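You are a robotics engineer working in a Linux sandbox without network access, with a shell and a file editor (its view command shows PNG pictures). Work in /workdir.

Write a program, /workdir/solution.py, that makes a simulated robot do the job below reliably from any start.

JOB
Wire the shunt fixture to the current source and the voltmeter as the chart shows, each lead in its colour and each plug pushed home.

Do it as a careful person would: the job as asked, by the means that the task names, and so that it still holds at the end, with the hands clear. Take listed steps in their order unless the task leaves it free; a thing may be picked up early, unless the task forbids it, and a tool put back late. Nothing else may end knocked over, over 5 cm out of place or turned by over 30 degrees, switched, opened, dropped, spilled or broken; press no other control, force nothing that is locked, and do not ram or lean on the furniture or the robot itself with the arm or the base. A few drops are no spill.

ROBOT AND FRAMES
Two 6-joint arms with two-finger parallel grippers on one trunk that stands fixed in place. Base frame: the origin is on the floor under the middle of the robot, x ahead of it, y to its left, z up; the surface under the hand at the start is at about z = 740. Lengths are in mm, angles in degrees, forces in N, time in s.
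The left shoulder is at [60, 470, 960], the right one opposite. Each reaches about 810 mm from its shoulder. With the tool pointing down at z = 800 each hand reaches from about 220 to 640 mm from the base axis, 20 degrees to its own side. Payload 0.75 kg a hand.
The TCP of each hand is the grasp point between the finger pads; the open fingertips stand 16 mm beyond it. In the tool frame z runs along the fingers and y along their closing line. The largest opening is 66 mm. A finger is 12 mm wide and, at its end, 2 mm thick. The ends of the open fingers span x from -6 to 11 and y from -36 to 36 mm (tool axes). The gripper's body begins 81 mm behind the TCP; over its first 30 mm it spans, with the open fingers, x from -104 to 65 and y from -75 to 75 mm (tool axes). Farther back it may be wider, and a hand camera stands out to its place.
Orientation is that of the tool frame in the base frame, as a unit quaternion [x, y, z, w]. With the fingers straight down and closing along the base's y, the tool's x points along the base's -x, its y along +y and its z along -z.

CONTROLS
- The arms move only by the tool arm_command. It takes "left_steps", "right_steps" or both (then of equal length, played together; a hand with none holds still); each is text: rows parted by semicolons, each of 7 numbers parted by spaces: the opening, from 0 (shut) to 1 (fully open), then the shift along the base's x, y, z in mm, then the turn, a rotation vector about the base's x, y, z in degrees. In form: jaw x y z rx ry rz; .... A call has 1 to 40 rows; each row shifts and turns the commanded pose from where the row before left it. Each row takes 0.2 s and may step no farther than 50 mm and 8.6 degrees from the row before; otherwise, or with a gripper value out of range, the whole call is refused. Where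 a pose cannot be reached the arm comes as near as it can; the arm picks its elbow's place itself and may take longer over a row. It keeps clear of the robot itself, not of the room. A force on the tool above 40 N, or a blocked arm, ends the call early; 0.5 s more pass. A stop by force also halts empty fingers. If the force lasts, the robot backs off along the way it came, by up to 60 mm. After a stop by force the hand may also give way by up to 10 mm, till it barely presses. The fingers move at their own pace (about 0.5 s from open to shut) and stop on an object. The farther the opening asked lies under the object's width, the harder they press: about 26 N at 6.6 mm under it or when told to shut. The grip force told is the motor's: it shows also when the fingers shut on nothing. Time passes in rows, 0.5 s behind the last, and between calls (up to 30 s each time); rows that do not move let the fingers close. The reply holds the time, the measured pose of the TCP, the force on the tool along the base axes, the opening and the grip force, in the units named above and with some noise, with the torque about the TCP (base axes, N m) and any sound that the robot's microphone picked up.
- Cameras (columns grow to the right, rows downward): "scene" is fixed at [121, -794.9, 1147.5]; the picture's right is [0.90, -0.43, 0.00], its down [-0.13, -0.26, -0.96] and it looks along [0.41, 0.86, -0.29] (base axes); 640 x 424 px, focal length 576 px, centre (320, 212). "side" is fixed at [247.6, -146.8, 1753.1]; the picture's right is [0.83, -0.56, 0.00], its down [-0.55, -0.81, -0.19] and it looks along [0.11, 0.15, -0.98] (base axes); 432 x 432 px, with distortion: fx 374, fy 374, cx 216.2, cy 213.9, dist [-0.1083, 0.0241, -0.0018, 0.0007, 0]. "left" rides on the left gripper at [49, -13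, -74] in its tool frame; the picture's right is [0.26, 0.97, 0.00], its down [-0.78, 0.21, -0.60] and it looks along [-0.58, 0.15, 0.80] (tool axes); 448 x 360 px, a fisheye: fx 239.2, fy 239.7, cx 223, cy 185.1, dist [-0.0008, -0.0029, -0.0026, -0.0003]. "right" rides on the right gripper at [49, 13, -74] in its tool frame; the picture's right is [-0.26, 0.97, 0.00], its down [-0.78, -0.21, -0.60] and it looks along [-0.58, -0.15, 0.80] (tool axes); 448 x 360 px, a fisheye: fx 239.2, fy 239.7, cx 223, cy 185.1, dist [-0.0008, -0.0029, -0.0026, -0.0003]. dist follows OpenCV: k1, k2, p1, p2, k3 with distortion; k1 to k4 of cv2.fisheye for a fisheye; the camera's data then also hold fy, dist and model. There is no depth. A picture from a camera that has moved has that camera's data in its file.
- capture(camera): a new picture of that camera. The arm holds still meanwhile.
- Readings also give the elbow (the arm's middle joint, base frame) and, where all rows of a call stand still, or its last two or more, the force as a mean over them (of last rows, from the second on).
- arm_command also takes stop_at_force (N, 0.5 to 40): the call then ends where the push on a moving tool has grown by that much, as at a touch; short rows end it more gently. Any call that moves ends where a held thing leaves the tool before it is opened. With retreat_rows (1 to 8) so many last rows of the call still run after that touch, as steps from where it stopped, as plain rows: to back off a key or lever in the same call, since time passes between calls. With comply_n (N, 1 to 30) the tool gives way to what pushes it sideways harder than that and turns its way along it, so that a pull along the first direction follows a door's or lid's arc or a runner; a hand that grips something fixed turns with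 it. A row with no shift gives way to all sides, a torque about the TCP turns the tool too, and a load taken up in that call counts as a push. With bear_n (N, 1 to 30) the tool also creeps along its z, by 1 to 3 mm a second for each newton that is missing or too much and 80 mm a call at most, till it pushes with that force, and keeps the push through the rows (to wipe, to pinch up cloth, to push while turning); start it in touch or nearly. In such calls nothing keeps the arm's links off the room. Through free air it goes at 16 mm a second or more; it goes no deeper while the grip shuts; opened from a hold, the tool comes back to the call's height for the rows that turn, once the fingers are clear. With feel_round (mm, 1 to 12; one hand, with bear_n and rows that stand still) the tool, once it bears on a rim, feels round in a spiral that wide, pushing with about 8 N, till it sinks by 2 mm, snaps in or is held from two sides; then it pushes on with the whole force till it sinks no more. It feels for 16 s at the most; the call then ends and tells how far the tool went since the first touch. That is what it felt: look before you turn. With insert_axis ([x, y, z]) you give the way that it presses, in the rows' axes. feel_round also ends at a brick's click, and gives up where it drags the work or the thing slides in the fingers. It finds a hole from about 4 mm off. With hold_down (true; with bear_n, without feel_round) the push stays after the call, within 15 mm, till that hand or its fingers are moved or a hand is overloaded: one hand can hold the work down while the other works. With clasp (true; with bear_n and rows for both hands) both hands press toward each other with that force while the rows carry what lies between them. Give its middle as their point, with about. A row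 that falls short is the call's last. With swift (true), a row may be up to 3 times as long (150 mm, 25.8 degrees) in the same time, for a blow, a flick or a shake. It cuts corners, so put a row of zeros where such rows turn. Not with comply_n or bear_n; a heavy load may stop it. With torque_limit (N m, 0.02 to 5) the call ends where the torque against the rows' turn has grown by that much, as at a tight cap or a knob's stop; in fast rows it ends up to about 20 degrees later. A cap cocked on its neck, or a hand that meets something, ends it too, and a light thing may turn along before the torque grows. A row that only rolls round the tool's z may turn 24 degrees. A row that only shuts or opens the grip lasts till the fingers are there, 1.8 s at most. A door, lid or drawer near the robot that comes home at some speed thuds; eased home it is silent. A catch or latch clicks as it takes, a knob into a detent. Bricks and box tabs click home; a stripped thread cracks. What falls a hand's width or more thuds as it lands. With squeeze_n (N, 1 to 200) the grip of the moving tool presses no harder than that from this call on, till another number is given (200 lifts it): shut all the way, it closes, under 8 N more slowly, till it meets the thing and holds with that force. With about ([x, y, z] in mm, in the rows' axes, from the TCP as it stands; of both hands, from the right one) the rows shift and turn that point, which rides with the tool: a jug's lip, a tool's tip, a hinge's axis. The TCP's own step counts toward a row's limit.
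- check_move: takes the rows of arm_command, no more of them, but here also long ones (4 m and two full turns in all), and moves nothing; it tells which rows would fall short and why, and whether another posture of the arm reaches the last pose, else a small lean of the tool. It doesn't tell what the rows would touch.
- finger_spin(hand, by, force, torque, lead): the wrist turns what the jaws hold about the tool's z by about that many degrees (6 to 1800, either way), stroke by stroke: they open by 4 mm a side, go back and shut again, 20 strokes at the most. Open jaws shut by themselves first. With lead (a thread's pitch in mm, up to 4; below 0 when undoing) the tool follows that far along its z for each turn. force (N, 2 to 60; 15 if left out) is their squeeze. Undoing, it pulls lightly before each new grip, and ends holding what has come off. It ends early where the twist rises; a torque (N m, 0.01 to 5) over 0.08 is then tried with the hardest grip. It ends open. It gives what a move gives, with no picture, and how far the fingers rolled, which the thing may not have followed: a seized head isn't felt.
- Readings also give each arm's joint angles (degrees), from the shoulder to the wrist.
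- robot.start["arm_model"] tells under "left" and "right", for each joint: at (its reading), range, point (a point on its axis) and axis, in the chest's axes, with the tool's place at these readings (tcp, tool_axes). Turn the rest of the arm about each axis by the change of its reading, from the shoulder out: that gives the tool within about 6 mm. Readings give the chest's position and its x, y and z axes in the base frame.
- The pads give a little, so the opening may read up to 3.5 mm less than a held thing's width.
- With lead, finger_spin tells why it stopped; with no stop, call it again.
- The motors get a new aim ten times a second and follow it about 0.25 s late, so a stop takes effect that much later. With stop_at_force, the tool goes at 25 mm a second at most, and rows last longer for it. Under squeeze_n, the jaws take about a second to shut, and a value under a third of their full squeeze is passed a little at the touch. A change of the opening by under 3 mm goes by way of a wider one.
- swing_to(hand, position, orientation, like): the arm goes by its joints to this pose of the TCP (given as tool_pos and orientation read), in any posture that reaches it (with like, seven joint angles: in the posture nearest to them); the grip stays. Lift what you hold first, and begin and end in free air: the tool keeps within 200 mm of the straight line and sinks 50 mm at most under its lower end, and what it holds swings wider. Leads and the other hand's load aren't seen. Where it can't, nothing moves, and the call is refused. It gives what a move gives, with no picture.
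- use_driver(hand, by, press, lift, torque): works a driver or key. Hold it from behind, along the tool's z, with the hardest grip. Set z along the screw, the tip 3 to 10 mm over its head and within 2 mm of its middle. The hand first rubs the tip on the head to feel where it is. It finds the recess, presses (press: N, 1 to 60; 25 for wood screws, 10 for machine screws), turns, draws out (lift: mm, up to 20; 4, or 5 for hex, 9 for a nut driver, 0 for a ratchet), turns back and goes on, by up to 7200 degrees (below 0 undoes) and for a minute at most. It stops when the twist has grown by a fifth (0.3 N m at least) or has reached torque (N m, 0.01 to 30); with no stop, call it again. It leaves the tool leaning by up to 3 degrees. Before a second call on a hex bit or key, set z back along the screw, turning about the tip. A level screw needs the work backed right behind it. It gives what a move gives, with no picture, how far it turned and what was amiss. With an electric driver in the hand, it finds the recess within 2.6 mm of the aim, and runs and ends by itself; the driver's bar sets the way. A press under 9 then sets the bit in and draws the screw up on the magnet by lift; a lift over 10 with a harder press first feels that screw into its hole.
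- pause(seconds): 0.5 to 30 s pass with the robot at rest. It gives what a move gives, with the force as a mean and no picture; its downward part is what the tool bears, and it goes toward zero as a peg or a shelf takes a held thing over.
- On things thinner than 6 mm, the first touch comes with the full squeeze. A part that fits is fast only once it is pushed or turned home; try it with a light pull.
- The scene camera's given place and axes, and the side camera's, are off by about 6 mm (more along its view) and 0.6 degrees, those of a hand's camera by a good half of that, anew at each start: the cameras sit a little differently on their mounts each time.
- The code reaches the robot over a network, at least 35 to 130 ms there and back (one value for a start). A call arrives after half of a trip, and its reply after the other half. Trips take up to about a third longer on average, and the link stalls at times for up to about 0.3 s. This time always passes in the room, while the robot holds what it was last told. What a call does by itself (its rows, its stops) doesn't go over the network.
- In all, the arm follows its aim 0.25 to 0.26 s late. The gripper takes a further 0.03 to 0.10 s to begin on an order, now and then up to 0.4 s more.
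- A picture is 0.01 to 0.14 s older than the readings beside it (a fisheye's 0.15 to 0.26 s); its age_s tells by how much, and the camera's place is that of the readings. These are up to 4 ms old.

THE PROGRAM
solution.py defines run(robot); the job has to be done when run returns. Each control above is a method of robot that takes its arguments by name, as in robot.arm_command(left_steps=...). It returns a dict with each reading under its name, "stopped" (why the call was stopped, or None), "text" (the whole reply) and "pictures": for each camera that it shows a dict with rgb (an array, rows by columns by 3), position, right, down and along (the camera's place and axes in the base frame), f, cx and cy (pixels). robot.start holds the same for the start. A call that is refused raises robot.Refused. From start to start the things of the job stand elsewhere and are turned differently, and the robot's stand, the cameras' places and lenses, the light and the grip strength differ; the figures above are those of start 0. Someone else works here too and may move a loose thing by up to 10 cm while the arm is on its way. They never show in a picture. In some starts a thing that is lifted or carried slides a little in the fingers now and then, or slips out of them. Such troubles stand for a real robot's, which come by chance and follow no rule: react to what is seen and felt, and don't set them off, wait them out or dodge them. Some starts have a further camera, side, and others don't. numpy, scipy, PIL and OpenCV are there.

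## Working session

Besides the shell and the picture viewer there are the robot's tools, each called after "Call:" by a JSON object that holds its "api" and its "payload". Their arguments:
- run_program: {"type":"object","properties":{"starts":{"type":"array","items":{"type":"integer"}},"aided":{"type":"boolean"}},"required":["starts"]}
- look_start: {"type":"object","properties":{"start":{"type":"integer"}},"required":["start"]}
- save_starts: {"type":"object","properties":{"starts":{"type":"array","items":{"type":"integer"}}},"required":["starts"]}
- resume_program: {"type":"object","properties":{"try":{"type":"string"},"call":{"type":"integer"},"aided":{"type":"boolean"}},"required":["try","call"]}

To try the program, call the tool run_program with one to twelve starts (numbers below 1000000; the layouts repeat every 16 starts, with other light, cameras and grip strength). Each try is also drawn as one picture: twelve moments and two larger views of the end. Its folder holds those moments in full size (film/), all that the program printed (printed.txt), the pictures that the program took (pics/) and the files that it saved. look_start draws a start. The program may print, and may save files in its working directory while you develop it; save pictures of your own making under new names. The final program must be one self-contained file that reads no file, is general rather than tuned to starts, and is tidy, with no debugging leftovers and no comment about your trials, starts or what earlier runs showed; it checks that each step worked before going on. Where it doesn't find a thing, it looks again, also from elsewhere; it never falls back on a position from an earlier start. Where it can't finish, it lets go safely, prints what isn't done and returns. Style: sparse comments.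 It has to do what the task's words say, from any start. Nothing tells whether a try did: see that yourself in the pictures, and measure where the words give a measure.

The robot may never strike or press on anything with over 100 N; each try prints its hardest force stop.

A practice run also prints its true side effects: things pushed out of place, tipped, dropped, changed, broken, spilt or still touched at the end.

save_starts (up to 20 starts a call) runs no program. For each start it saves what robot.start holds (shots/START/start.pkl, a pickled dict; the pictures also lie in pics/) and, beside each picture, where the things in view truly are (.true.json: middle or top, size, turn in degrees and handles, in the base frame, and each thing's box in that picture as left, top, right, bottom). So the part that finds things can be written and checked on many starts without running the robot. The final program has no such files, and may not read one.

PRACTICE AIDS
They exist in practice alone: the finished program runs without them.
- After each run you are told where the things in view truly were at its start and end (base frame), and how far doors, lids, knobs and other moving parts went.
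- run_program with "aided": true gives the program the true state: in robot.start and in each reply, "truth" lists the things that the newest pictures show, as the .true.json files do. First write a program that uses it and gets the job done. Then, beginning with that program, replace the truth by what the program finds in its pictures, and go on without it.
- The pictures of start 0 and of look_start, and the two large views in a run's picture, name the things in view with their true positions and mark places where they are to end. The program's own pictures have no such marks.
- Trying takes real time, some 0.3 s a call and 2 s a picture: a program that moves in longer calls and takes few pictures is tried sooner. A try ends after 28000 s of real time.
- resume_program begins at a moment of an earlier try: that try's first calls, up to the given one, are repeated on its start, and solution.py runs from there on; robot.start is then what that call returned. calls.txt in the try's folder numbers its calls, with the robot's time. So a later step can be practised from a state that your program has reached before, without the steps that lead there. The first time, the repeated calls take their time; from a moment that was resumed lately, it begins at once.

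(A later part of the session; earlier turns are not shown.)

```bash
cd /workdir && cat src/b_panel.py src/c_plug.py
```

```text
SOCKET_HEIGHT, BOX_HEIGHT, BOX_DEPTH = 36.1, 95., 110.
LETTER_WIDTH = {'I': .278, ' ': .278, 'M': .833, 'O': .778, **dict.fromkeys('FLT', .611),
                **dict.fromkeys('EPSVX', .667)}
SIDE_BEARING = {'I': (.06, .06), **dict.fromkeys('HMNU', (.06, .06)), **dict.fromkeys('COS', (.03, .03)),
                **dict.fromkeys('ATVX', (.01, .01))}


def local_contrast(rgb, mask, fine, coarse):
    weight = mask.astype(np.float32)[..., None]
    fine, coarse = (blur(rgb * weight, s) / (blur(weight, s)[..., None] + 1e-4) for s in (fine, coarse))
    return (fine - coarse) / (coarse + .04) * weight


class Box:
    """An instrument: the design of its front and where it stands.

    The box's own frame lies on the table under the middle of the front, x into the box and y to the left.
    """

    def __init__(self, title, width, paint, ink, rings, meter):
        self.title, self.width, self.meter = title, width, meter
        self.sockets = {name: 38. * ((len(rings) - 1) / 2 - i) for i, name in enumerate(rings)}
        self.top = BOX_HEIGHT if meter else BOX_HEIGHT + 19
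        self.origin, self.yaw = None, 0.
        self.design = self.draw(paint, ink, rings)

    def draw(self, paint, ink, rings):
        image = np.full((int(BOX_HEIGHT * 10), int(self.width * 10), 3), paint, np.float32)

        def pixel(y, z):
            return int(round((self.width / 2 - y) * 10)), int(round((BOX_HEIGHT - z) * 10))

        def write(text, y, z, size, room):
            advance = np.array([LETTER_WIDTH.get(letter, .722) - .074 * text.startswith('LT', i)
                                for i, letter in enumerate(text)])
            size = min(size, room / advance.sum())
            for letter, left in zip(text, y + size * (advance.sum() / 2 - np.cumsum(advance) + advance)):
                if letter == ' ':
                    continue
                glyph = np.zeros((300, 300), np.uint8)
                u, v, w, h = cv2.boundingRect(cv2.putText(glyph, letter, (30, 240), cv2.FONT_HERSHEY_SIMPLEX, 8, 1, 42))
                before, after = SIDE_BEARING.get(letter, (.06, .04))
                u0, v0 = pixel(left - before * size, z + .367 * size)
                u1, v1 = pixel(left - (LETTER_WIDTH.get(letter, .722) - after) * size, z - .367 * size)
                image[v0:v1, u0:u1][cv2.resize(glyph[v:v + h, u:u + w], (u1 - u0, v1 - v0)) > 0] = ink

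        write(self.title, 0, 86.4, 11.4, 110.4)
        for y, z in itertools.product((5.75 - self.width / 2, self.width / 2 - 5.75), (8.9, 89.2)):
            cv2.circle(image, pixel(y, z), 20, (135, 142, 158), -1)
        for name, y in self.sockets.items():
            write(name, y + .15, 51.45, 10.77, 31.3)
            rim = ink if self.meter else rings[name]
            for radius, colour in ((87, rim), (82, rings[name]), (32, (115, 118, 128)), (21, (30, 30, 32))):
                cv2.circle(image, pixel(y, SOCKET_HEIGHT), radius, colour, -1)
        if self.meter:
            for left, right, bottom, top, colour in ((53.9, -21.7, 60, 78.5, (105, 115, 125)),
                                                     (53.3, -21.1, 60.6, 77.9, (30, 32, 36)),
                                                     (-29.8, -40.7, 63.7, 74.6, (115, 128, 150)),
                                                     (-44.6, -55.5, 63.7, 74.6, (160, 112, 48))):
                cv2.rectangle(image, pixel(left, top), pixel(right, bottom), colour, -1)
        return image / 255

    @property
    def axes(self):
        return turn([0, 0, self.yaw])

    def socket(self, name):
        return self.origin + self.axes @ [0, self.sockets[name], SOCKET_HEIGHT]

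    def solid(self):
        corners = lattice([0, BOX_DEPTH], np.linspace(-.5, .5, 7) * self.width, [0, BOX_HEIGHT])
        return self.origin + corners @ self.axes.T

    def front(self, step, side=0, over=0):
        """A grid of points over the front, wider by side and taller by over, in the box's frame."""
        y = self.width / 2 + side - step * (np.arange(round((self.width + 2 * side) / step)) + .5)
        z = BOX_HEIGHT + over - step * (np.arange(round((BOX_HEIGHT + 2 * over) / step)) + .5)
        return np.stack(np.broadcast_arrays(0., y, z[:, None]), -1)

    def template(self, step):
        points = self.front(step)
        y, z = points[..., 1], points[..., 2]
        matt = (np.abs(y) < self.width / 2 - 2.8) & (z > 6) & (z < BOX_HEIGHT - 2.8)
        if self.meter:
            matt &= ~((np.abs(y - 16) < 35) & (np.abs(z - 69.2) < 6.3))
        return points, cv2.resize(self.design, y.shape[::-1], interpolation=cv2.INTER_AREA), matt

    def relative(self, camera):
        return camera.at(self.axes.T @ (camera.p - self.origin), self.axes.T @ camera.R)

    def place(self, camera, relative):
        """Stand the box where a camera that has this pose in the box's frame sees it."""
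        self.yaw = turn_of(camera.R @ relative.R.T)[2]
        middle = camera.p + camera.R @ relative.R.T @ (UP * SOCKET_HEIGHT - relative.p)
        self.origin = np.r_[middle[:2], TABLE]

    def search(self, camera, yaws, rolls):
        """Look for the front anywhere ahead; give the camera's rough pose in the box's frame."""
        step, side, over = 2., 120, 36
        _, design, matt = self.template(step)
        design = local_contrast(design, matt, .8, 3.5).mean(2)
        points, matt = self.front(step, side, over), matt.astype(np.float32)
        best, found = 0, None

        def correlate(image, kernel):
            return cv2.matchTemplate(image, kernel, cv2.TM_CCORR)

        for distance, yaw, roll in itertools.product(np.geomspace(80, 340, 31), yaws, rolls):
            trial = camera.at(np.array([-distance, 0, camera.p[2] - TABLE]), turn([0, 0, -yaw]) @ turn([roll, 0, 0]) @ camera.R)
            rgb, seen = trial.unwarp(points)
            image = local_contrast(rgb, seen, .6, 3.5).mean(2)
            covered = np.maximum(correlate(seen.astype(np.float32), design ** 2), 0) / (design ** 2).sum()
            energy = np.maximum(correlate(image ** 2, matt), 0) + .1
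            score = correlate(image, design) / np.sqrt(energy * (covered + .2)) * (covered > .45)
            if score.max() > best:
                row, column = np.unravel_index(score.argmax(), score.shape)
                best, found = score.max(), trial.nudged(np.array([0, column * step - side, row * step - over, 0, 0, 0]))
        return found

    def align(self, camera, shift, tilt, blurs=(2.5, 1.4, .7), start=np.zeros(6)):
        """Refine a camera's pose in the box's frame, known to about shift and tilt; also tell the match."""
        prior = np.diag(np.repeat([shift, tilt], 3) ** -2.)
        x, match = start, 0.
        for fine in blurs:
            step = max(fine * .6, .5)
            points, design, matt = self.template(step)
            scales = fine / step, (2 + 2 * fine) / step
            design = blur(design, .0022 * np.linalg.norm(camera.p - UP * 50) / step)
            for _ in range(5):
                now = camera.nudged(x)
                rgb, seen = now.unwarp(points)
                seen &= matt
                inner = ~grow(~seen, 1)
                if inner.sum() * step ** 2 < 300:
                    return camera, 0.
                image, model = (local_contrast(a, seen, *scales) for a in (rgb, design))
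                gain = (image * model)[inner].sum() / (model ** 2)[inner].sum()
                if gain < .1:
                    return camera, 0.
                down, across = (g[inner] for g in np.gradient((image / gain + model) / 2, step, axis=(0, 1)))
                ray = (points[inner] - now.p)[:, None]
                slope = np.stack([(across * ray[..., 1] + down * ray[..., 2]) / ray[..., 0], -across, -down], -1)
                jacobian = np.concatenate([slope, np.radians(np.cross(ray, slope))], -1).reshape(-1, 6)
                error = (image / gain - model)[inner]
                noise = .7 * model[inner].std()
                trust = 1 / (1 + blur(((image / gain - model) ** 2).mean(2), 1)[inner] / noise ** 2)
                weighted = jacobian.T * np.repeat(trust, 3) * step ** 2 / (noise ** 2 * 12 * fine)
                change = np.linalg.solve(weighted @ jacobian + prior, weighted @ error.ravel() - prior @ x)
                x = np.r_[x[:3] + change[:3], turn_of(turn(change[3:]) @ turn(x[3:]))]
                a, b = (v[inner] * trust[:, None] ** .5 for v in (image, model))
                match = (a * b).sum() / np.sqrt((a * a).sum() * (b * b).sum())
                if np.abs(change).max() < .05 * fine:
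                    break
        return camera.nudged(x), match


def instruments():
    red, black, light = (160, 55, 58), (54, 56, 58), (178, 190, 202)
    return [Box('CURRENT SOURCE', 135, (62, 70, 86), light, {'EARTH': (55, 130, 85), 'MINUS': black, 'PLUS': red}, True),
            Box('SHUNT FIXTURE', 155, (184, 191, 192), (35, 36, 40), dict.fromkeys('ABCD', (156, 168, 188)), False),
            Box('BENCH VOLTMETER', 135, (50, 95, 104), light, {'VOLTS': red, 'COM': black, 'AMPS': red}, True)]


TINT = {'red': (1, -.5, -.5), 'blue': (-.5, -.5, 1), 'yellow': (.5, .5, -1), 'black': (-1, -.5, -.3)}


def plug_solids(centre, axis, tail=0.):
    """Body and neck of a plug, with its pin and so much cable."""
    across = unit(np.cross(axis, [.01, .02, 1]))
    ring = heading(np.arange(0, 360, 30.)) @ np.array([across, np.cross(axis, across), axis])
    parts = ((-BODY, BODY, RADIUS), (-NECK, -BODY, NECK_RADII[0]), (-NECK - tail, TIP, CABLE_RADIUS))
    return [np.vstack([centre + s * axis + radius * ring for s in (a, b)]) for a, b, radius in parts]


def plug_pose(x):
    return x[..., :3], heading(x[..., 3], x[..., 4])


class PlugFinder:
    """Fits the outline of a plug, x = (middle of the body, yaw, pitch), to a picture."""

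    def __init__(self, camera, colour):
        self.camera = camera
        self.tint = blur((np.sqrt(camera.rgb) if colour == 'black' else camera.rgb) @ np.float32(TINT[colour]), .7)
        self.grey = blur(camera.rgb.mean(2), .7)
        self.clear = camera.clear.astype(np.float32)

    def outline(self, x):
        """Visible outline points as rows: along, radius, angle from the camera, outward along, outward across, on pin."""
        centre, axis = plug_pose(x)
        eye = self.camera.p - centre
        along = eye @ axis
        distance = np.linalg.norm(eye - along * axis)
        sides = ([(s, RADIUS, 0) for s in np.linspace(1 - BODY, BODY - 1, 11)]
                 + [(s, np.interp(-s, (BODY, NECK), NECK_RADII), 0) for s in np.linspace(1 - NECK, -BODY - 2, 5)]
                 + [(-NECK - s, CABLE_RADIUS, 0) for s in (2, 3.5, 5)]
                 + [(TIP - s, PIN_RADIUS, 1) for s in np.linspace(2.5, 11, 5)])
        rows = [(s, r, k * np.arccos(min(r / distance, 1)), 0, 1, pin) for s, r, pin in sides for k in (-1, 1)]
        for s, r, pin, angles in ((BODY, RADIUS, 0, np.linspace(-1.2, 1.2, 9)), (TIP - .5, .9, 1, (-.7, 0, .7)),
                                  (-BODY, RADIUS, 0, (-1.35, -1.2, -1.05, -.9, .9, 1.05, 1.2, 1.35)),
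                                  (-NECK, NECK_RADII[1], 0, (-1.15, 1.15))):
            rows += [(s, r, a + np.pi * ((along - s) * s > 0), np.sign(s) * np.cos(a), abs(np.sin(a)) / 2, pin)
                     for a in angles]
        rows = np.array(rows)
        points = self.surface(x, rows)[0]
        sight = points[:, None] - centre + unit(self.camera.p - points)[:, None] * np.arange(.5, 40, .5)[:, None]
        s = sight @ axis
        radius = np.interp(s, [-45, -44, -NECK - .1, -NECK, -BODY - .1, -BODY, BODY, BODY + .1, TIP - 2, TIP - 1],
                           [-1, CABLE_RADIUS, CABLE_RADIUS, *NECK_RADII[::-1], RADIUS, RADIUS, PIN_RADIUS, PIN_RADIUS, -1])
        return rows[(np.linalg.norm(sight - s[..., None] * axis, axis=-1) > radius - .1).all(1)]

    def surface(self, x, rows):
        """Points, tangents and outward directions of the outline rows."""
        centre, axis = plug_pose(x)
        eye = self.camera.p - centre
        facing = unit(eye - (eye * axis).sum(-1, keepdims=True) * axis)
        centre, axis, facing, across = (v[..., None, :] for v in (centre, axis, facing, np.cross(axis, facing)))
        s, r, angle, out_along, out_across = (rows[:, i, None] for i in range(5))
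        cos, sin = np.cos(angle), np.sin(angle)
        return (centre + s * axis + r * (cos * facing + sin * across),
                np.where(out_along == 0, axis, cos * across - sin * facing), out_along * axis + out_across * sin * across)

    def pixels(self, x, rows):
        points, tangents, outward = self.surface(x, rows)
        uv = self.camera.project(points)
        normal = unit(self.camera.project(points + .1 * tangents) - uv)[..., ::-1] * [1, -1]
        return uv, normal * np.sign(((self.camera.project(points + .1 * outward) - uv) * normal).sum(-1, keepdims=True))

    def edge(self, uv, normal, on_pin, half):
        inner, outer = uv - half * normal, uv + half * normal
        step = np.where(on_pin > 0, np.abs(sample(self.grey, inner) - sample(self.grey, outer)),
                        sample(self.tint, inner) - sample(self.tint, outer))
        return step * (sample(self.clear, uv) > .99)

    def search(self, x, changes):
        rows = self.outline(x)
        normal = self.pixels(x, rows)[1]
        uv = self.camera.project(self.surface(x + changes, rows)[0])
        return x + changes[np.tanh(self.edge(uv, normal, rows[:, 5], 1.5) / .15).mean(1).argmax()]

    def lying(self, x):
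        changes = lattice(np.arange(-9, 9.1, 1.5), np.arange(-3, 3.1), [0], np.arange(-8, 8.1, 4), [0])
        changes[:, :3] = changes[:, :3] @ turn([0, 0, -x[3]])
        x, quality = self.refine(self.search(x, changes), x, (8, 8, 1, 15, 3))
        x[3] = (x[3] + 180) % 360 - 180
        return x, quality

    def refine(self, x, expected, spread):
        """The fitted pose, and the share of its visible outline that lies on an edge."""
        prior = np.diag(np.array(spread, float) ** -2)
        for reach in (3, 2, 1.5):
            rows = self.outline(x)
            uv, normal = self.pixels(x, rows)
            steps, every = np.arange(-reach, reach + .01, .1), np.arange(len(rows))
            edge = self.edge(uv[:, None] + steps[:, None] * normal[:, None], normal[:, None], rows[:, 5:], .8)
            near = (edge * np.exp(-.5 * (steps / reach) ** 2)).argmax(1)
            peak = np.where(np.abs(np.arange(len(steps)) - near[:, None]) <= 4, edge, -1).argmax(1)
            strength = np.clip(edge[every, peak] / .06, 0, 1) * (peak > 0) * (peak < len(steps) - 1)
            found = uv + steps[peak][:, None] * normal
            for _ in range(3):
                trials = x + np.vstack([np.zeros(5), .01 * np.eye(5)])
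                misfit = ((self.camera.project(self.surface(trials, rows)[0]) - found) * normal).sum(-1)
                slope, misfit = (misfit[1:] - misfit[0]) / .01, misfit[0]
                weighted = slope * (strength * (1 - .4 * rows[:, 5])) ** 2 / (.36 + misfit ** 2)
                x = x - np.linalg.solve(weighted @ slope.T + prior, weighted @ misfit + prior @ (x - expected))
        visible, good = sample(self.clear, uv) > .99, strength * (np.abs(misfit) < 1)
        self.dbg = (found, strength, misfit)  #D
        part = np.where(rows[:, 3] != 0, 0, np.where(rows[:, 1] == RADIUS, 1, 2))
        worst = min(good[part == k].sum() / max((visible & (part == k)).sum(), 6) for k in range(3))
        return x, (worst + good.sum() / max(visible.sum(), .6 * len(rows))) / 2


class TableMap:
    """What a picture shows on the table, seen from above with 1 mm to a cell."""

    def __init__(self, camera, middle, half):
        self.camera = camera
        self.corner = np.r_[np.subtract(middle[:2], half), TABLE + RADIUS]
        shape = 2 * half[0] + 1, 2 * half[1] + 1
        self.points = self.corner + lattice(range(shape[0]), range(shape[1]), [0]).reshape(*shape, 3)
        rgb, self.seen = camera.unwarp(self.points)
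        self.seen &= np.linalg.norm(self.points - camera.p, axis=-1) < 400
        grey = rgb.mean(2)
        plain = self.seen & (np.ptp(rgb, axis=2) < .25 * grey)
        plain &= grey > .6 * (np.percentile(grey[plain], 70) if plain.any() else 0)
        weight = cv2.resize(plain.astype(np.float32), None, fx=.25, fy=.25, interpolation=cv2.INTER_AREA)[..., None]
        small = cv2.resize(rgb * plain[..., None], None, fx=.25, fy=.25, interpolation=cv2.INTER_AREA)
        table = ((blur(small, 5) + .001 * small.sum((0, 1)) / (weight.sum() + 1e-6))
                 / (blur(weight, 5)[..., None] + .001))
        ratio = rgb / (cv2.resize(table, shape[::-1]) + .01)
        red, green, blue = (ratio / (ratio.max(2, keepdims=True) + .05)).transpose(2, 0, 1)
        tints = {'red': red - np.maximum(green, blue) - .18, 'blue': np.minimum(blue - red, 1.5 * (blue - green)) - .26,
                 'yellow': np.minimum(green - blue, 1.5 * (green - .62 * red)) - .15, 'black': .68 - ratio[..., 0]}
        self.paint = {colour: np.clip(tint / .16, 0, 1) * self.seen for colour, tint in tints.items()}
        self.paint['black'] *= np.clip((.95 - ratio.max(2)) / .2, 0, 1)
        self.taken = np.max(list(self.paint.values()), axis=0)

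    def plugs(self, colour):
        """Plugs of a colour that lie on the table, as (x, quality), the surest first."""
        cells = lattice(*[np.arange(-42., 43, 2)] * 2).reshape(43, 43, 2)
        paint = cv2.resize(self.paint[colour].astype(np.float32), None, fx=.5, fy=.5, interpolation=cv2.INTER_AREA)
        yaws, scores = np.arange(-180, 180, 7.5), []
        for yaw in yaws:
            s, r = cells @ heading(yaw)[:2], np.abs(cells @ heading(yaw + 90)[:2])
            parts = (((np.abs(s) < 14) & (r < 4.6), .8), ((s > -34) & (s < -16) & (r < 2), .2),
                     ((np.abs(s) < 16) & (r > 9) & (r < 13), -.5), ((s > 21) & (s < 30) & (r < 6), -.25),
                     ((s > -38) & (s < -24) & (r > 5) & (r < 9), -.25))
            scores.append(cv2.filter2D(paint, -1, sum(w * part / part.sum() for part, w in parts).astype(np.float32)))
        best, score = np.argmax(scores, axis=0), np.max(scores, axis=0)
        finder, found = PlugFinder(self.camera, colour), []
        for _ in range(6):
            cell = np.unravel_index(score.argmax(), score.shape)
            if score[cell] < .45:
                break
            x = np.r_[self.corner + [2 * cell[0] + .5, 2 * cell[1] + .5, 0], yaws[best[cell]], 0]
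            offset = self.points[::2, ::2][:len(score), :score.shape[1]] - x[:3]
            score[(np.abs(offset @ heading(x[3])) < 22) & (np.abs(offset @ heading(x[3] + 90)) < 6)] = 0
            x, quality = max((finder.lying(x + [0, 0, 0, flip, 0]) for flip in (0, 180)), key=lambda fit: fit[1])
            quality *= self.likeness(x, colour)
            if quality > .42:
                found.append((x, quality))
        return distinct(found)

    def around(self, x):
        """Each cell's place along and across a plug."""
        return ((self.points - x[:3]) @ turn(UP * x[3])).transpose(2, 0, 1)[:2]

    def likeness(self, x, colour):
        s, r = self.around(x)
        body, ahead = (np.abs(s) < 14) & (np.abs(r) < 5), (s > 21) & (s < 34) & (np.abs(r) < 6)
        if not body.any() or not ahead.any():
            return 0.
        paint = self.paint[colour]
        return paint[body].mean() * (1 - .6 * np.where(self.seen, paint, .4)[ahead].mean())


def distinct(plugs):
    kept = []
    for x, quality in sorted(plugs, key=lambda plug: -plug[1]):
        offsets = [(x[:3] - other[:3]) @ turn([0, 0, other[3]]) for other, _ in kept]
        if not any(abs(along) < 25 and abs(across) < 8 for along, across, _ in offsets):
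            kept.append((x, quality))
    return kept
```

```bash
cd /workdir && cat src/d_arm.py src/z_dev.py
```

```text
class Setback(Exception):
    """A step did not work; the job goes on from a fresh look."""


class Chain:
    """Kinematics of an arm's six moving joints."""
    USED = [0, 1, 3, 4, 5, 6]

    def __init__(self, start, side):
        model = start['arm_model'][side]
        chest, axes = np.array(start['chest position']), np.array(start['chest axes'])
        self.zero, self.range = (np.array(model[k], float)[self.USED] for k in ('at', 'range'))
        self.points = chest + np.array(model['point'])[self.USED] @ axes
        self.axes = unit(np.array(model['axis'])[self.USED] @ axes)
        self.tcp = chest + np.array(model['tcp']) @ axes
        self.tool = Rotation.from_matrix((np.array(model['tool_axes']) @ axes).T).as_matrix()

    def forward(self, q):
        """Position, axes and Jacobian (per degree) of the tool."""
        R, t, points, axes = np.eye(3), np.zeros(3), [], []
        for point, axis, step in zip(self.points, self.axes, turn(self.axes * (q - self.zero)[:, None])):
            points.append(R @ point + t)
            axes.append(R @ axis)
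            R, t = R @ step, t + R @ (point - step @ point)
        p, axes = R @ self.tcp + t, np.array(axes)
        return p, R @ self.tool, np.hstack([np.radians(np.cross(axes, p - points)), axes]).T

    def inverse(self, p, R, q):
        for _ in range(40):
            at, axes, jacobian = self.forward(q)
            step = np.linalg.solve(jacobian, np.r_[p - at, turn_of(R @ axes.T)])
            q = q + step * min(1, 15 / (np.abs(step).max() + 1e-9))
            if np.abs(step).max() < 1e-3:
                break
        return q

    def slack(self, p, R):
        """How far the arm is from being stretched straight, with the tool there."""
        shoulder, elbow, wrist = self.points[[1, 2, 4]]
        length = np.linalg.norm(elbow - shoulder) + np.linalg.norm(wrist - elbow)
        return length - np.linalg.norm(p + R @ self.tool.T @ (wrist - self.tcp) - shoulder, axis=-1)

    def reaches(self, p, R, slack):
        if self.slack(p, R) < slack:
            return False
        q = self.inverse(p, R, self.zero)
        return np.linalg.norm(self.forward(q)[0] - p) < 1 and np.all(np.abs(q - self.range.mean(1)) < np.ptp(self.range, axis=1) / 2 - 8)


class Arm:
    """An arm whose true joint angles are its readings q plus offset; aim is what it was last told."""
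    PLAY = np.array([.14, .92, .3, .12, .12, .1])
    STIFFNESS = np.array([1.25, 5, 3, 1, 2.2, .17])

    def __init__(self, robot, side):
        self.robot, self.side, self.sign = robot, side, 1 if side == 'left' else -1
        self.chain = Chain(robot.start, side)
        self.offset, self.opening = np.zeros(6), OPEN
        self.read(robot.start)
        self.aim = self.q
        camera, (p, R) = Camera(robot.start['pictures'][side]), self.pose
        self.mount = camera.at(R.T @ (camera.p - p), R.T @ camera.R)

    def read(self, reply):
        p, quaternion, angles, self.gap = (reply[f'{self.side}_{name}'] for name in
                                           ('tool_pos', 'orientation', 'joint angles', 'finger_gap'))
        self.q = self.chain.inverse(p, Rotation.from_quat(quaternion).as_matrix(), np.array(angles)[Chain.USED])
        self.force = np.array(reply.get(self.side + '_mean force', reply[self.side + '_wrist_force']))  #D

    @property
    def pose(self):
        return self.chain.forward(self.q + self.offset)[:2]

    def joints(self, p, R):
        return self.chain.inverse(p, R, self.q + self.offset) - self.offset

    def command(self, aim, still=2):
        (a, A, _), (b, B, _) = self.chain.forward(self.aim), self.chain.forward(aim)
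        shift, twist, jaw = b - a, turn_of(B @ A.T), self.opening / OPEN
        count = int(max(np.linalg.norm(shift) / 25, np.linalg.norm(twist) / 6)) + 1
        rows = [[jaw, *shift / count, *twist / count]] * count + [[jaw] + [0] * 6] * still
        text = '; '.join(' '.join(f'{value:.4f}' for value in row) for row in rows)
        reply = self.robot.arm_command(**{self.side + '_steps': text})
        self.read(reply)
        self.aim = aim
        if reply['stopped']:
            self.aim = self.q
            raise Setback(f"the {self.side} arm was stopped: {reply['stopped']}")

    def step(self, p, R):
        """One straight move, aimed beyond its goal by the joints' play."""
        before, (at, axes), goal = self.q, self.pose, self.joints(p, R)
        way = np.linalg.solve(self.chain.forward(goal)[2], np.r_[p - at, turn_of(R @ axes.T)])
        lag, play = self.aim - before, np.sign(way) * self.PLAY
        self.command(goal + lag + np.clip(np.abs(way) / .12, 0, 1) * (play - lag))
        lag = np.clip(self.aim - self.q, -self.PLAY, self.PLAY)
        self.aim = self.q + np.where(np.abs(self.q - before) > .2, play, lag)

    def move(self, p, R, within=8.):
        for _ in range(4):
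            self.step(p, R)
            at, axes = self.pose
            if np.linalg.norm(at - p) < within and np.linalg.norm(turn_of(R @ axes.T)) < within + .7:
                return
        if np.linalg.norm(at - p) > within + 8:
            raise Setback(f'the {self.side} arm did not get where it was sent')

    def grip(self, opening):
        self.opening = opening
        self.command(self.aim, still=4)

    def camera_at(self, q):
        p, R, _ = self.chain.forward(q + self.offset)
        return self.mount.at(p + R @ self.mount.p, R @ self.mount.R)

    def look(self):
        picture = Camera(self.robot.capture(camera=self.side)['pictures'][self.side])
        self.mount.rgb = picture.rgb
        fingers = finger_solids(self.gap, 1) + finger_solids(self.gap, -1)
        camera = self.camera_at(self.q)
        camera.clear = self.mount.without(fingers).clear
        return camera


def calibrate(arms, boxes, sightings):
    """Solve for the joints' offsets and the boxes' places from (arm, q, box, camera in the box's frame)."""
    spread, middle = np.tile([1.2, .5, .9, 2.6, 1.8, 3.6], 2), UP * 50

    def misfit(x):
        for arm, offset in zip(arms, x[:12].reshape(2, 6)):
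            arm.offset = offset
        for box, place in zip(boxes, x[12:].reshape(-1, 3)):
            box.origin, box.yaw = np.r_[place[:2], TABLE], place[2]
        rows = [x[:12] / spread / 2]
        for arm, q, box, seen in sightings:
            camera = box.relative(arm.camera_at(q))
            R, noise = camera.R @ seen.R.T, np.linalg.norm(seen.p - middle) / 400
            rows += [(camera.p + R @ (middle - seen.p) - middle) / noise, turn_of(R) / (.7 * noise)]
        return np.concatenate(rows)

    guess = np.concatenate([arm.offset for arm in arms] + [[*box.origin[:2], box.yaw] for box in boxes])
    return np.abs(misfit(least_squares(misfit, guess, loss='soft_l1').x)[12:]).reshape(-1, 6).max(1)




import pickle as _pickle, time as _time, traceback as _tb
np.set_printoptions(precision=2, suppress=True, linewidth=250, legacy='1.25')
_OUT = None
_LOG = []
_TRUE = {}


def say(*a):
    print(len(_LOG) - 1, *a, file=_OUT, flush=True)


def heard():
    return [l for l in _LOG[-1][2]['text'].split('\n') if not l.startswith(('left', 'right', 'chest', 't:'))]


def truth(name):
    i = [n for n, v in (('current source', 'EARTH MINUS PLUS'), ('shunt fixture', 'A B C D'), ('bench voltmeter', 'VOLTS COM AMPS')) if name in v.split()][0]
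    if i not in _TRUE: return ''
    b = _TRUE[i]; R = turn(UP * (b['yaw'] + 90)); y = {'MINUS': 0, 'PLUS': -38, 'A': 57, 'B': 19, 'C': -19, 'D': -57, 'VOLTS': 38, 'COM': 0}[name]
    S = np.r_[b['centre'][:2], 776.1] + R @ [-55, y, 0]
    col = [c for c in CHART if name in CHART[c]][0]
    P = [t for t in _LOG[-1][2].get('truth') or [] if t['name'] == col + ' banana plug']
    if not P: return 'T none'
    t = min(P, key=lambda t: np.linalg.norm(t['centre'] - S))
    return 'T %s yaw %.0f tilt %s box %s' % (((t['centre'] - S) @ R).round(1), (t['yaw'] - b['yaw'] + 90) % 180 - 90, t['tilt'], b['centre'][:2])


class _Logged:
    def __init__(self, robot):
        self._r, self.start, self.Refused = robot, robot.start, robot.Refused
        self._note('start', {}, robot.start)

    def _note(self, name, kw, o):
        o = dict(o); o['pictures'] = {k: dict(p, rgb=cv2.imencode('.png', np.ascontiguousarray(p['rgb']))[1]) for k, p in (o.get('pictures') or {}).items()}
        _LOG.append((name, kw, o))
        for t in o.get('truth') or []: _TRUE[t['name']] = t

    def __getattr__(self, name):
        def call(**kw):
            o = getattr(self._r, name)(**kw); self._note(name, kw, o); return o
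        return call


_run = run


def run(robot):
    global _OUT
    _OUT = open('out.txt', 'w'); t0, c0 = _time.time(), _time.process_time()
    try:
        _run(_Logged(robot))
    except Exception:
        say(_tb.format_exc()); print(_tb.format_exc()[-600:])
    finally:
        say('real', _time.time() - t0, 'cpu', _time.process_time() - c0, 'pictures', sum(e[0] == 'capture' for e in _LOG))
        _pickle.dump(_LOG, open('log.pkl', 'wb'))
```

```bash
cd /workdir && cat src/e_job.py
```

```text
LEAN = tool_axes(18)
GRASP = np.array([4., 0, -11.8, 0, 0])
HAND = np.vstack(finger_solids(26, 1) + finger_solids(26, -1)
                 + [lattice(np.linspace(-104, 65, 6), np.linspace(-75, 75, 6), [-81])])
LYING, CARRIED = TABLE + RADIUS, TABLE + 58


def hand_pose(centre, yaw, roll, held):
    """The tool's pose that puts a plug level at centre; held is the plug's x as seen from the upright hand."""
    R = turn(UP * yaw) @ turn([roll, 0, 0]) @ turn([0, held[4], 0]) @ turn(UP * -held[3])
    return centre - R @ held[:3], R @ LEAN


def table_grasp(roll, along=GRASP[0], across=0., opening=22.):
    """The grasp of a lying plug that just sets the lower fingertip on the table."""
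    lower = opening / 2 + 2.4 - np.sign(roll) * across
    return np.array([along, across, GRASP[2] - lower * abs(np.sin(np.radians(roll))), 0, 0])


class Bench:
    def __init__(self, robot):
        self.arms = [Arm(robot, side) for side in ('left', 'right')]
        self.boxes = instruments()
        self.box_of = {name: box for box in self.boxes for name in box.sockets}
        self.colour_of = {name: colour for colour, names in CHART.items() for name in names}
        self.wired, self.failures, self.arm, self.held = set(), [], None, None

    # Getting about

    def use(self, arm):
        """Park the other arm."""
        if self.arm is not arm:
            if self.arm:
                self.park(self.arm)
            self.arm = arm

    def rise(self, arm, height):
        p, R = arm.pose
        if p[2] < height - 5:
            arm.move(np.r_[p[:2], height], R)

    def park(self, arm):
        self.rise(arm, TABLE + 80)
        arm.opening = OPEN
        arm.move(np.array([300, 280 * arm.sign, TABLE + 210]), tool_axes())

    def view(self, arm, p, R):
        self.use(arm)
        self.rise(arm, TABLE + 70)
        arm.opening = OPEN
        arm.move(np.array(p, float), R)
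        return arm.look()

    def overview(self, arm, y, x=320.):
        return self.view(arm, [x, y, TABLE + 187], tool_axes(20))

    def fits(self, arm, p, R, slack=14):
        if not arm.chain.reaches(p, R, slack):
            return False
        for box in self.boxes:
            x, y, z = ((p + HAND @ R.T - box.origin) @ box.axes).T
            if np.any((x > -2) & (x < BOX_DEPTH) & (np.abs(y) < box.width / 2 + 2) & (z < box.top + 4)):
                return False
        return True

    def roll_for(self, arm, centre, yaw, held, limit):
        """The least roll that brings a plug there within the arm's reach, or None."""
        for slack in (24, 14):
            for roll in sorted(np.arange(-limit, limit + 1, 2.), key=abs):
                if self.fits(arm, *hand_pose(centre, yaw, roll, held), slack):
                    if slack == 14 or abs(roll) <= limit / 2:
                        return roll
                    break

    def roll_on_table(self, arm, plug):
        return self.roll_for(arm, np.r_[plug[:2], LYING], plug[3], GRASP, 12)

    def roll_at_socket(self, arm, name, held=GRASP):
        box = self.box_of[name]
        return self.roll_for(arm, self.home(name), box.yaw, held, 22)

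    def home(self, name):
        box = self.box_of[name]
        return box.socket(name) - SEATED * box.axes[:, 0]

    # Finding the instruments and the leads

    def find(self, box, camera):
        """The camera's pose in the frame of a box that may stand anywhere, or None."""
        rough = box.search(camera, (-7, 0, 7), (-6, 0, 6))
        if rough:
            seen, match = box.align(rough, 15, 6)
            say('find', box.title, camera.p, match)  #D
            return seen if match > .85 else None

    def track(self, box, camera, shift=12, tilt=4, least=.85):
        seen, match = box.align(box.relative(camera), shift, tilt)
        say('track', box.title, match, seen.p - box.relative(camera).p, turn_of(seen.R @ box.relative(camera).R.T))  #D
        return seen if match > least else None

    def prepare(self):
        """Calibrate each hand's camera on its fingers, then the arms on the instruments' fronts."""
        for arm in self.arms:
            self.park(arm)
        for arm in self.arms:
            nominal = arm.mount
            for x, y, pitch in ((290, 60, -30), (300, 150, -22), (330, 0, -35), (290, 60, -15)):
                self.view(arm, [x, y * arm.sign, TABLE + 90], tool_axes(pitch))
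                nominal.rgb = arm.mount.rgb
                arm.mount, quality = fit_mount(nominal, arm.gap)
                say('mount', arm.side, arm.mount.p - nominal.p, turn_of(arm.mount.R @ nominal.R.T), quality)  #D
                if quality > .85:
                    break
        sightings = []
        for y in (150, -150, 0, 75, -75, 225, -225):
            missing = [box for box in self.boxes if box.origin is None]
            if not missing:
                break
            arm = self.arms[int(y <= 0)]
            camera = self.overview(arm, y)
            for box in missing:
                seen = self.find(box, camera)
                if seen:
                    box.place(camera, seen)
                    sightings.append((arm, arm.q, box, seen))
                    break
        if len(sightings) < len(self.boxes):
            raise Setback('an instrument was not found')
        ordered = sorted(self.boxes, key=lambda box: box.origin[1])
        for arm in self.arms[::-1]:
            for box in ordered[::-arm.sign][:2]:
                for back, across, height, yaw, roll in ((95, 35, 70, -10, 0), (120, -25, 85, 10, -10)):
                    p = box.origin + box.axes @ [-back, across * arm.sign, height]
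                    R = tool_axes(28, box.yaw + yaw * arm.sign, roll * arm.sign)
                    if not self.fits(arm, p, R):
                        continue
                    camera = self.view(arm, p, R)
                    seen = self.track(box, camera, 15, 6) or self.find(box, camera)
                    if seen:
                        sightings.append((arm, arm.q, box, box.align(seen, 30, 10, (.7,))[0]))
                        misfit = calibrate(self.arms, self.boxes, sightings)
        say('calibrated', misfit, [arm.offset for arm in self.arms], [(box.origin, box.yaw) for box in self.boxes])  #D

    def survey(self, views):
        """Top views of the table, with the instruments' places brought up to date."""
        maps = []
        for x, y in views:
            camera = self.overview(self.arms[int(y < 0)], y, x)
            for box in self.boxes:
                if abs(box.origin[1] - y) < 60:
                    seen = self.track(box, camera) or self.find(box, camera)
                    if seen:
                        box.place(camera, seen)
            maps.append(TableMap(self.tabletop(camera), (380, 0), (160, 350)))
        return maps

    def tabletop(self, camera):
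        plugs = [plug_solids(self.home(name), self.box_of[name].axes[:, 0]) for name in self.wired]
        return camera.without([box.solid() for box in self.boxes] + sum(plugs, []))

    def loose_plugs(self):
        """The plugs still on the table, each with its socket."""
        wanted = {colour: [name for name in names if name not in self.wired] for colour, names in CHART.items()}
        found, self.maps = {colour: [] for colour in CHART}, []
        outer = sorted(box.origin[1] for box in self.boxes)[::2]
        first = [(320, y) for y in outer[::-self.arm.sign]]
        for views in (first, [(320, -1)], [(270, 110), (270, -110)], [(330, 260), (330, -260)]):
            for table in self.survey(views):
                self.maps.append(table)
                for colour in CHART:
                    if wanted[colour]:
                        found[colour] = distinct(found[colour] + table.plugs(colour))
            if all(sum(quality > .55 for _, quality in found[colour]) >= len(wanted[colour]) for colour in CHART):
                break
        say('loose', {colour: [np.r_[x, quality].round(2).tolist() for x, quality in found[colour]] for colour in CHART})  #D
        pairs = []
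        for colour, names in wanted.items():
            plugs = sorted((x for x, _ in found[colour][:len(names)]), key=lambda x: x[1])
            if len(plugs) == 1:
                names = [min(names, key=lambda name: abs(self.home(name)[1] - plugs[0][1]))]
            pairs += zip(plugs, sorted(names, key=lambda name: self.home(name)[1]))
        return pairs

    # Planning

    def choose(self, pairs):
        """The next plug, its socket, the arm that picks it up and the arm that plugs it in."""
        options = []
        for plug, name in pairs:
            picks = {arm: self.roll_on_table(arm, plug) for arm in self.arms}
            sets = {arm: self.roll_at_socket(arm, name) for arm in self.arms}
            shaded = sum(np.clip(1.5 - abs(y) / 30, 0, 1) * np.clip((x + 90) / 60, 0, 1) for x, y, _ in
                         (other[:3] - self.home(name) for other, _ in pairs if other is not plug))
            travel = self.home(name)[1] - plug[1]
            crossing = any(0 < (other[1] - plug[1]) / travel < 1 for other, socket in pairs
                           if self.colour_of[socket] == self.colour_of[name])
            for picker, setter in itertools.product(self.arms, repeat=2):
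                if picks[picker] is not None and sets[setter] is not None:
                    effort = 2 * (picker is not setter) + abs(picks[picker]) / 12 + abs(sets[setter]) / 40
                    order = 2 * shaded + crossing + 1.5 * self.failures.count(name) - plug[0] / 100
                    options.append((effort, order, plug, name, picker, setter))
        best = {}
        for option in sorted(options, key=lambda option: option[0]):
            best.setdefault(option[3], option)
        if not best:
            raise Setback('no plug is in sight and within reach')
        say('options', [(o[3], round(o[0], 1), round(o[1], 1), o[4].side[0], o[5].side[0]) for o in best.values()])  #D
        return min(best.values(), key=lambda option: option[1] - .7 * option[0])[2:]

    def relay_spot(self, plug, picker, setter):
        """A free place on the table that both arms reach."""
        table = self.maps[0]
        seen = np.sum([other.seen for other in self.maps], axis=0)
        taken = (np.sum([other.taken for other in self.maps], axis=0) + .3 * (seen == 0)) / np.maximum(seen, 1)
        s, r = table.around(plug)
        taken[(np.abs(s) < 35) & (np.abs(r) < 10)] = 0
        taken, spots = blur(taken.astype(np.float32), 4), []
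        for x, y, yaw in lattice(np.arange(330, 451, 8.), np.arange(-100, 101, 6.), [-15, 0, 15]):
            centre = np.array([x, y, LYING])
            give, take = (arm.chain.slack(*hand_pose(centre, yaw, roll * arm.sign, GRASP))
                          for arm, roll in ((picker, -8), (setter, 0)))
            if give > 16 and take > 16:
                cells = centre - table.corner + lattice(np.arange(-24, 31, 6.), np.arange(-18, 19, 6.), [0]) @ turn(UP * -yaw)
                spots.append((8 * sample(taken, cells[:, 1::-1]).mean() - min(take, 50) / 50 - x / 200 + abs(yaw) / 100, x, y, yaw))
        for _, x, y, yaw in sorted(spots):
            spot = np.array([x, y, LYING, yaw, 0])
            if all(self.roll_on_table(arm, spot) is not None for arm in self.arms):
                return spot
        raise Setback('there is no place to hand the plug over')

    # Handling a plug

    def hover(self, arm, plug, colour):
        """Look closely at a lying plug from above it; give its pose, the roll to take it with and the top view."""
        self.use(arm)
        self.rise(arm, TABLE + 70)
        arm.opening = 40
        for _ in range(3):
            roll = self.roll_on_table(arm, plug)
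            if roll is None:
                raise Setback(f'the {colour} plug is out of reach')
            arm.move(*hand_pose(np.r_[plug[:2], LYING + 52], plug[3], roll, GRASP))
            table = TableMap(self.tabletop(arm.look()), plug[:2].round(), (90, 90))
            near = [(np.linalg.norm(x[:2] - plug[:2]), x, quality) for x, quality in table.plugs(colour) if quality > .5]
            say('hover', plug, roll, near)  #D
            if not near:
                raise Setback(f'the {colour} plug is not where it was')
            distance, found, _ = min(near, key=lambda fit: fit[0])
            settled = distance < 14 and heading(found[3]) @ heading(plug[3]) > .95
            plug = found
            if settled:
                return plug, roll, table
        raise Setback(f'the {colour} plug does not lie still')

    @staticmethod
    def clearance(table, plug):
        """Where along the plug, and how far to each side of it, the fingertips come down most freely."""
        s, r = table.around(plug)
        options = []
        for along in (GRASP[0], 0., 8., -4.):
            band, cost, sides = np.abs(s + along - 1.2) < 8, .012 * abs(along - GRASP[0]), []
            for side in (1, -1):
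                def crowd(room):
                    return table.taken[band & (side * r > 7.5) & (side * r < room + 4.5)].sum() / 100 - .03 * room
                sides.append(min((7.2, 8.5, 10., 11.5), key=crowd))
                cost += crowd(sides[-1])
            options.append((cost, along, *sides))
        say('clearance', np.round(options, 2).tolist())  #D
        return min(options)[1:]

    def pick(self, arm, plug, colour):
        plug, roll, table = self.hover(arm, plug, colour)
        along, left, right = self.clearance(table, plug)
        held = table_grasp(roll, along, (right - left) / 2, left + right)
        p, R = hand_pose(np.r_[plug[:2], LYING], plug[3], roll, held)
        arm.opening = left + right
        arm.move(p + 16 * UP, R, within=1)
        arm.step(p - 1.2 * UP, R)
        say('down', arm.pose[0] - p, arm.gap, arm.force)  #D
        if arm.pose[0][2] > p[2] + .7:
            arm.step(p - 1.2 * UP, R)
            say('down', arm.pose[0] - p, arm.gap, arm.force)  #D
        if arm.pose[0][2] > p[2] + 3.5:
            raise Setback(f'something lies in the way of the {colour} plug')
        arm.grip(0)
        say('grip', arm.pose[0] - p, arm.gap)  #D
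        if not 9 < arm.gap < 13:
            raise Setback(f'the fingers did not close on the {colour} plug alone')
        self.held = held * [1, 0, 1, 1, 1]
        s, r = table.around(plug)
        if table.taken[(s > 4 - along) & (s < TIP + 2) & (np.abs(r) > 8) & (np.abs(r) < 12)].sum() > 25:
            arm.move(p - (TIP + along) * heading(plug[3]) + UP, R)
        self.rise(arm, CARRIED - self.held[2])

    def inspect(self, camera, colour, fresh):
        """Bring the plug's place between the fingers up to date."""
        arm = self.arm
        if not 9 < arm.gap < 13:
            self.held = None
            raise Setback(f'the {colour} plug slipped out')
        finder = PlugFinder(camera.at(LEAN @ arm.mount.p, LEAN @ arm.mount.R), colour)
        expected = self.held * [1, 0, 1, 0, 1]
        if not fresh:
            held, quality = finder.refine(self.held, expected, (1.5, .5, .7, 1.5, 2))
            fresh = quality < .75 * self.quality
            say('held', held, quality)  #D
        if fresh:
            changes = lattice(np.arange(-8, 8.1), [-.7, 0, .7], np.arange(-3, 3.1), [0], np.arange(-15, 15.1, 3))
            held, quality = finder.refine(finder.search(expected, changes), expected, (4, .5, 1.5, 1.5, 6))
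            self.quality = quality
            say('held fresh', held, quality)  #D
        if quality < .3:
            raise Setback(f'the {colour} plug cannot be made out in the hand')
        self.held = held

    def plug_in_hand(self):
        p, R = self.arm.pose
        centre, axis = plug_pose(self.held)
        return p + R @ LEAN.T @ centre, R @ LEAN.T @ axis

    def lay(self, spot):
        arm = self.arm
        roll = self.roll_on_table(arm, spot) or 0.
        held = np.r_[self.held[:2], table_grasp(roll, opening=14)[2], 0, 0]
        p, R = hand_pose(np.r_[spot[:2], LYING], spot[3], roll, held)
        arm.move(p + (CARRIED - LYING) * UP, R)
        arm.move(p + 12 * UP, R)
        arm.step(p, R)
        say('lay', spot, roll, arm.pose[0] - p, arm.gap)  #D
        self.held = None
        arm.grip(19)
        self.rise(arm, TABLE + 70)

    def approach(self, name):
        """Bring the pin just before its socket, by sight; give the socket's mouth and the roll."""
        arm, box, colour = self.arm, self.box_of[name], self.colour_of[name]
        mouth, roll = box.socket(name), None
        for count, (distance, height) in enumerate([(85, 15), (26, 0), (11, 0), (3, 0), (9, 0), (3, 0), (9, 0), (3, 0)]):
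            if roll is None or count == 1:
                roll = self.roll_at_socket(arm, name, self.held)
            if roll is None or abs(self.held[4]) > 14:
                raise Setback(f'the {colour} plug cannot be brought to {name} in this grasp')
            pose = hand_pose(mouth - (TIP + distance) * box.axes[:, 0] + height * UP, box.yaw, roll, self.held)
            if count == 0:
                arm.move(np.r_[pose[0][:2], max(pose[0][2], arm.pose[0][2])], pose[1])
            else:
                arm.step(*pose)
            if distance == 9:
                continue
            camera = arm.look()
            self.inspect(camera, colour, fresh=count == 0)
            camera = camera.without(plug_solids(*self.plug_in_hand(), tail=40), 3)
            seen = self.track(box, camera, 4, .7, .6)
            if seen:
                mouth = camera.p + camera.R @ seen.R.T @ ([0, box.sockets[name], SOCKET_HEIGHT] - seen.p)
            elif count:
                raise Setback(f'socket {name} is not where it was')
            centre, axis = self.plug_in_hand()
            miss = (centre + TIP * axis - mouth) @ box.axes
            say('approach', distance, 'roll', roll, 'miss', miss, 'axis', axis @ box.axes, 'mouth', mouth - box.socket(name), truth(name))  #D
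            if distance == 3 and np.hypot(*miss[1:]) < .7 + .15 * (count - 3):
                return mouth, roll
        raise Setback(f'the pin does not come to socket {name}')

    def push(self, name, mouth, roll):
        """Press the plug along the socket's axis, giving the soft joints the lead that the force takes up."""
        arm, box = self.arm, self.box_of[name]
        inward = box.axes[:, 0]

        def depth():
            centre, axis = self.plug_in_hand()
            return (centre + TIP * axis - mouth) @ inward

        force, stalled = 0., 0
        for _ in range(30):
            before = depth()
            goal = arm.joints(*hand_pose(mouth + (before + 1.5 - TIP) * inward, box.yaw, roll, self.held))
            jacobian = arm.chain.forward(goal)[2]
            play = np.clip(np.linalg.solve(jacobian, np.r_[inward, 0, 0, 0]) / .02, -1, 1) * arm.PLAY
            give = np.degrees(jacobian[:3].T @ inward) / 1000 / arm.STIFFNESS
            arm.command(goal + play + give * force)
            gained = depth() - before
            centre, axis = self.plug_in_hand()  #D
            say('push F %.1f' % force, (centre + TIP * axis - mouth) @ box.axes, axis @ box.axes, arm.force, truth(name), heard())  #D
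            stalled = stalled + 1 if gained < .3 else 0
            if (force >= 14 and stalled >= 2) or (force >= 7 and depth() < 2):
                break
            force = float(np.clip(force + np.clip(1.5 * (1.5 - gained), -1.5, 2), 0, 14))
        reached = depth()
        for share in (.5, 0):
            arm.command(arm.q + play + give * force * share)
        say('unloaded', depth(), arm.force, truth(name))  #D
        arm.aim = arm.q + play
        return reached

    def plug_in(self, name):
        arm, box = self.arm, self.box_of[name]
        for _ in range(3):
            mouth, roll = self.approach(name)
            if self.push(name, mouth, roll) > 4:
                break
            p, R = arm.pose
            arm.move(p - 20 * box.axes[:, 0], R)
        else:
            raise Setback(f'the pin does not enter socket {name}')
        self.held = None
        arm.grip(22)
        say('released', truth(name))  #D
        self.wired.add(name)
        self.check(name)

    def check(self, name):
        """How far a plug stands out of its socket, or None if it is not there."""
        arm, box = self.arm, self.box_of[name]
        self.rise(arm, TABLE + 85)
        roll = self.roll_at_socket(arm, name)
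        p, R = hand_pose(self.home(name) + 45 * UP - 8 * box.axes[:, 0], box.yaw, roll, GRASP)
        camera = self.view(arm, p, R)
        seen = self.track(box, camera, 4, .7, .6)
        if not seen:
            return None
        finder = PlugFinder(seen, self.colour_of[name])
        home = np.array([-SEATED, box.sockets[name], SOCKET_HEIGHT, 0, 0])
        x = finder.search(home, lattice(np.arange(-12, 2.1, .5), [-.5, 0, .5], [0], [0], [0]))
        x, quality = finder.refine(x, home, (10, .5, .3, 2, 2))
        say('check', name, x - home, quality, truth(name))  #D
        return home[0] - x[0]

    def recover(self):
        arm = self.arm
        if self.held is not None and 9 < arm.gap < 13:
            centre, axis = self.plug_in_hand()
            spot = np.r_[min(centre[0], min(box.origin[0] for box in self.boxes) - 85), centre[1], LYING, 0, 0]
            p, R = arm.pose
            arm.move(p + [spot[0] - centre[0], 0, 0], R)
            self.lay(spot)
        self.held = None
        if arm.opening < 19:
            arm.grip(19)
        self.rise(arm, TABLE + 80)

    def work(self):
        self.prepare()
        for _ in range(4):
            if len(self.wired) == len(self.colour_of):
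                break
            name = None
            try:
                plug, name, picker, setter = self.choose(self.loose_plugs())
                say('=====', name, plug, picker.side, setter.side)  #D
                colour = self.colour_of[name]
                if picker is not setter:
                    spot = self.relay_spot(plug, picker, setter)
                    self.pick(picker, plug, colour)
                    self.lay(spot)
                    plug = spot
                self.pick(setter, plug, colour)
                self.plug_in(name)
            except Setback as setback:
                print('Trying again:', setback)
                say('SETBACK', setback)  #D
                self.failures.append(name)
                self.recover()
        for arm in self.arms:
            self.park(arm)


def run(robot):
    Bench(robot).work()
```

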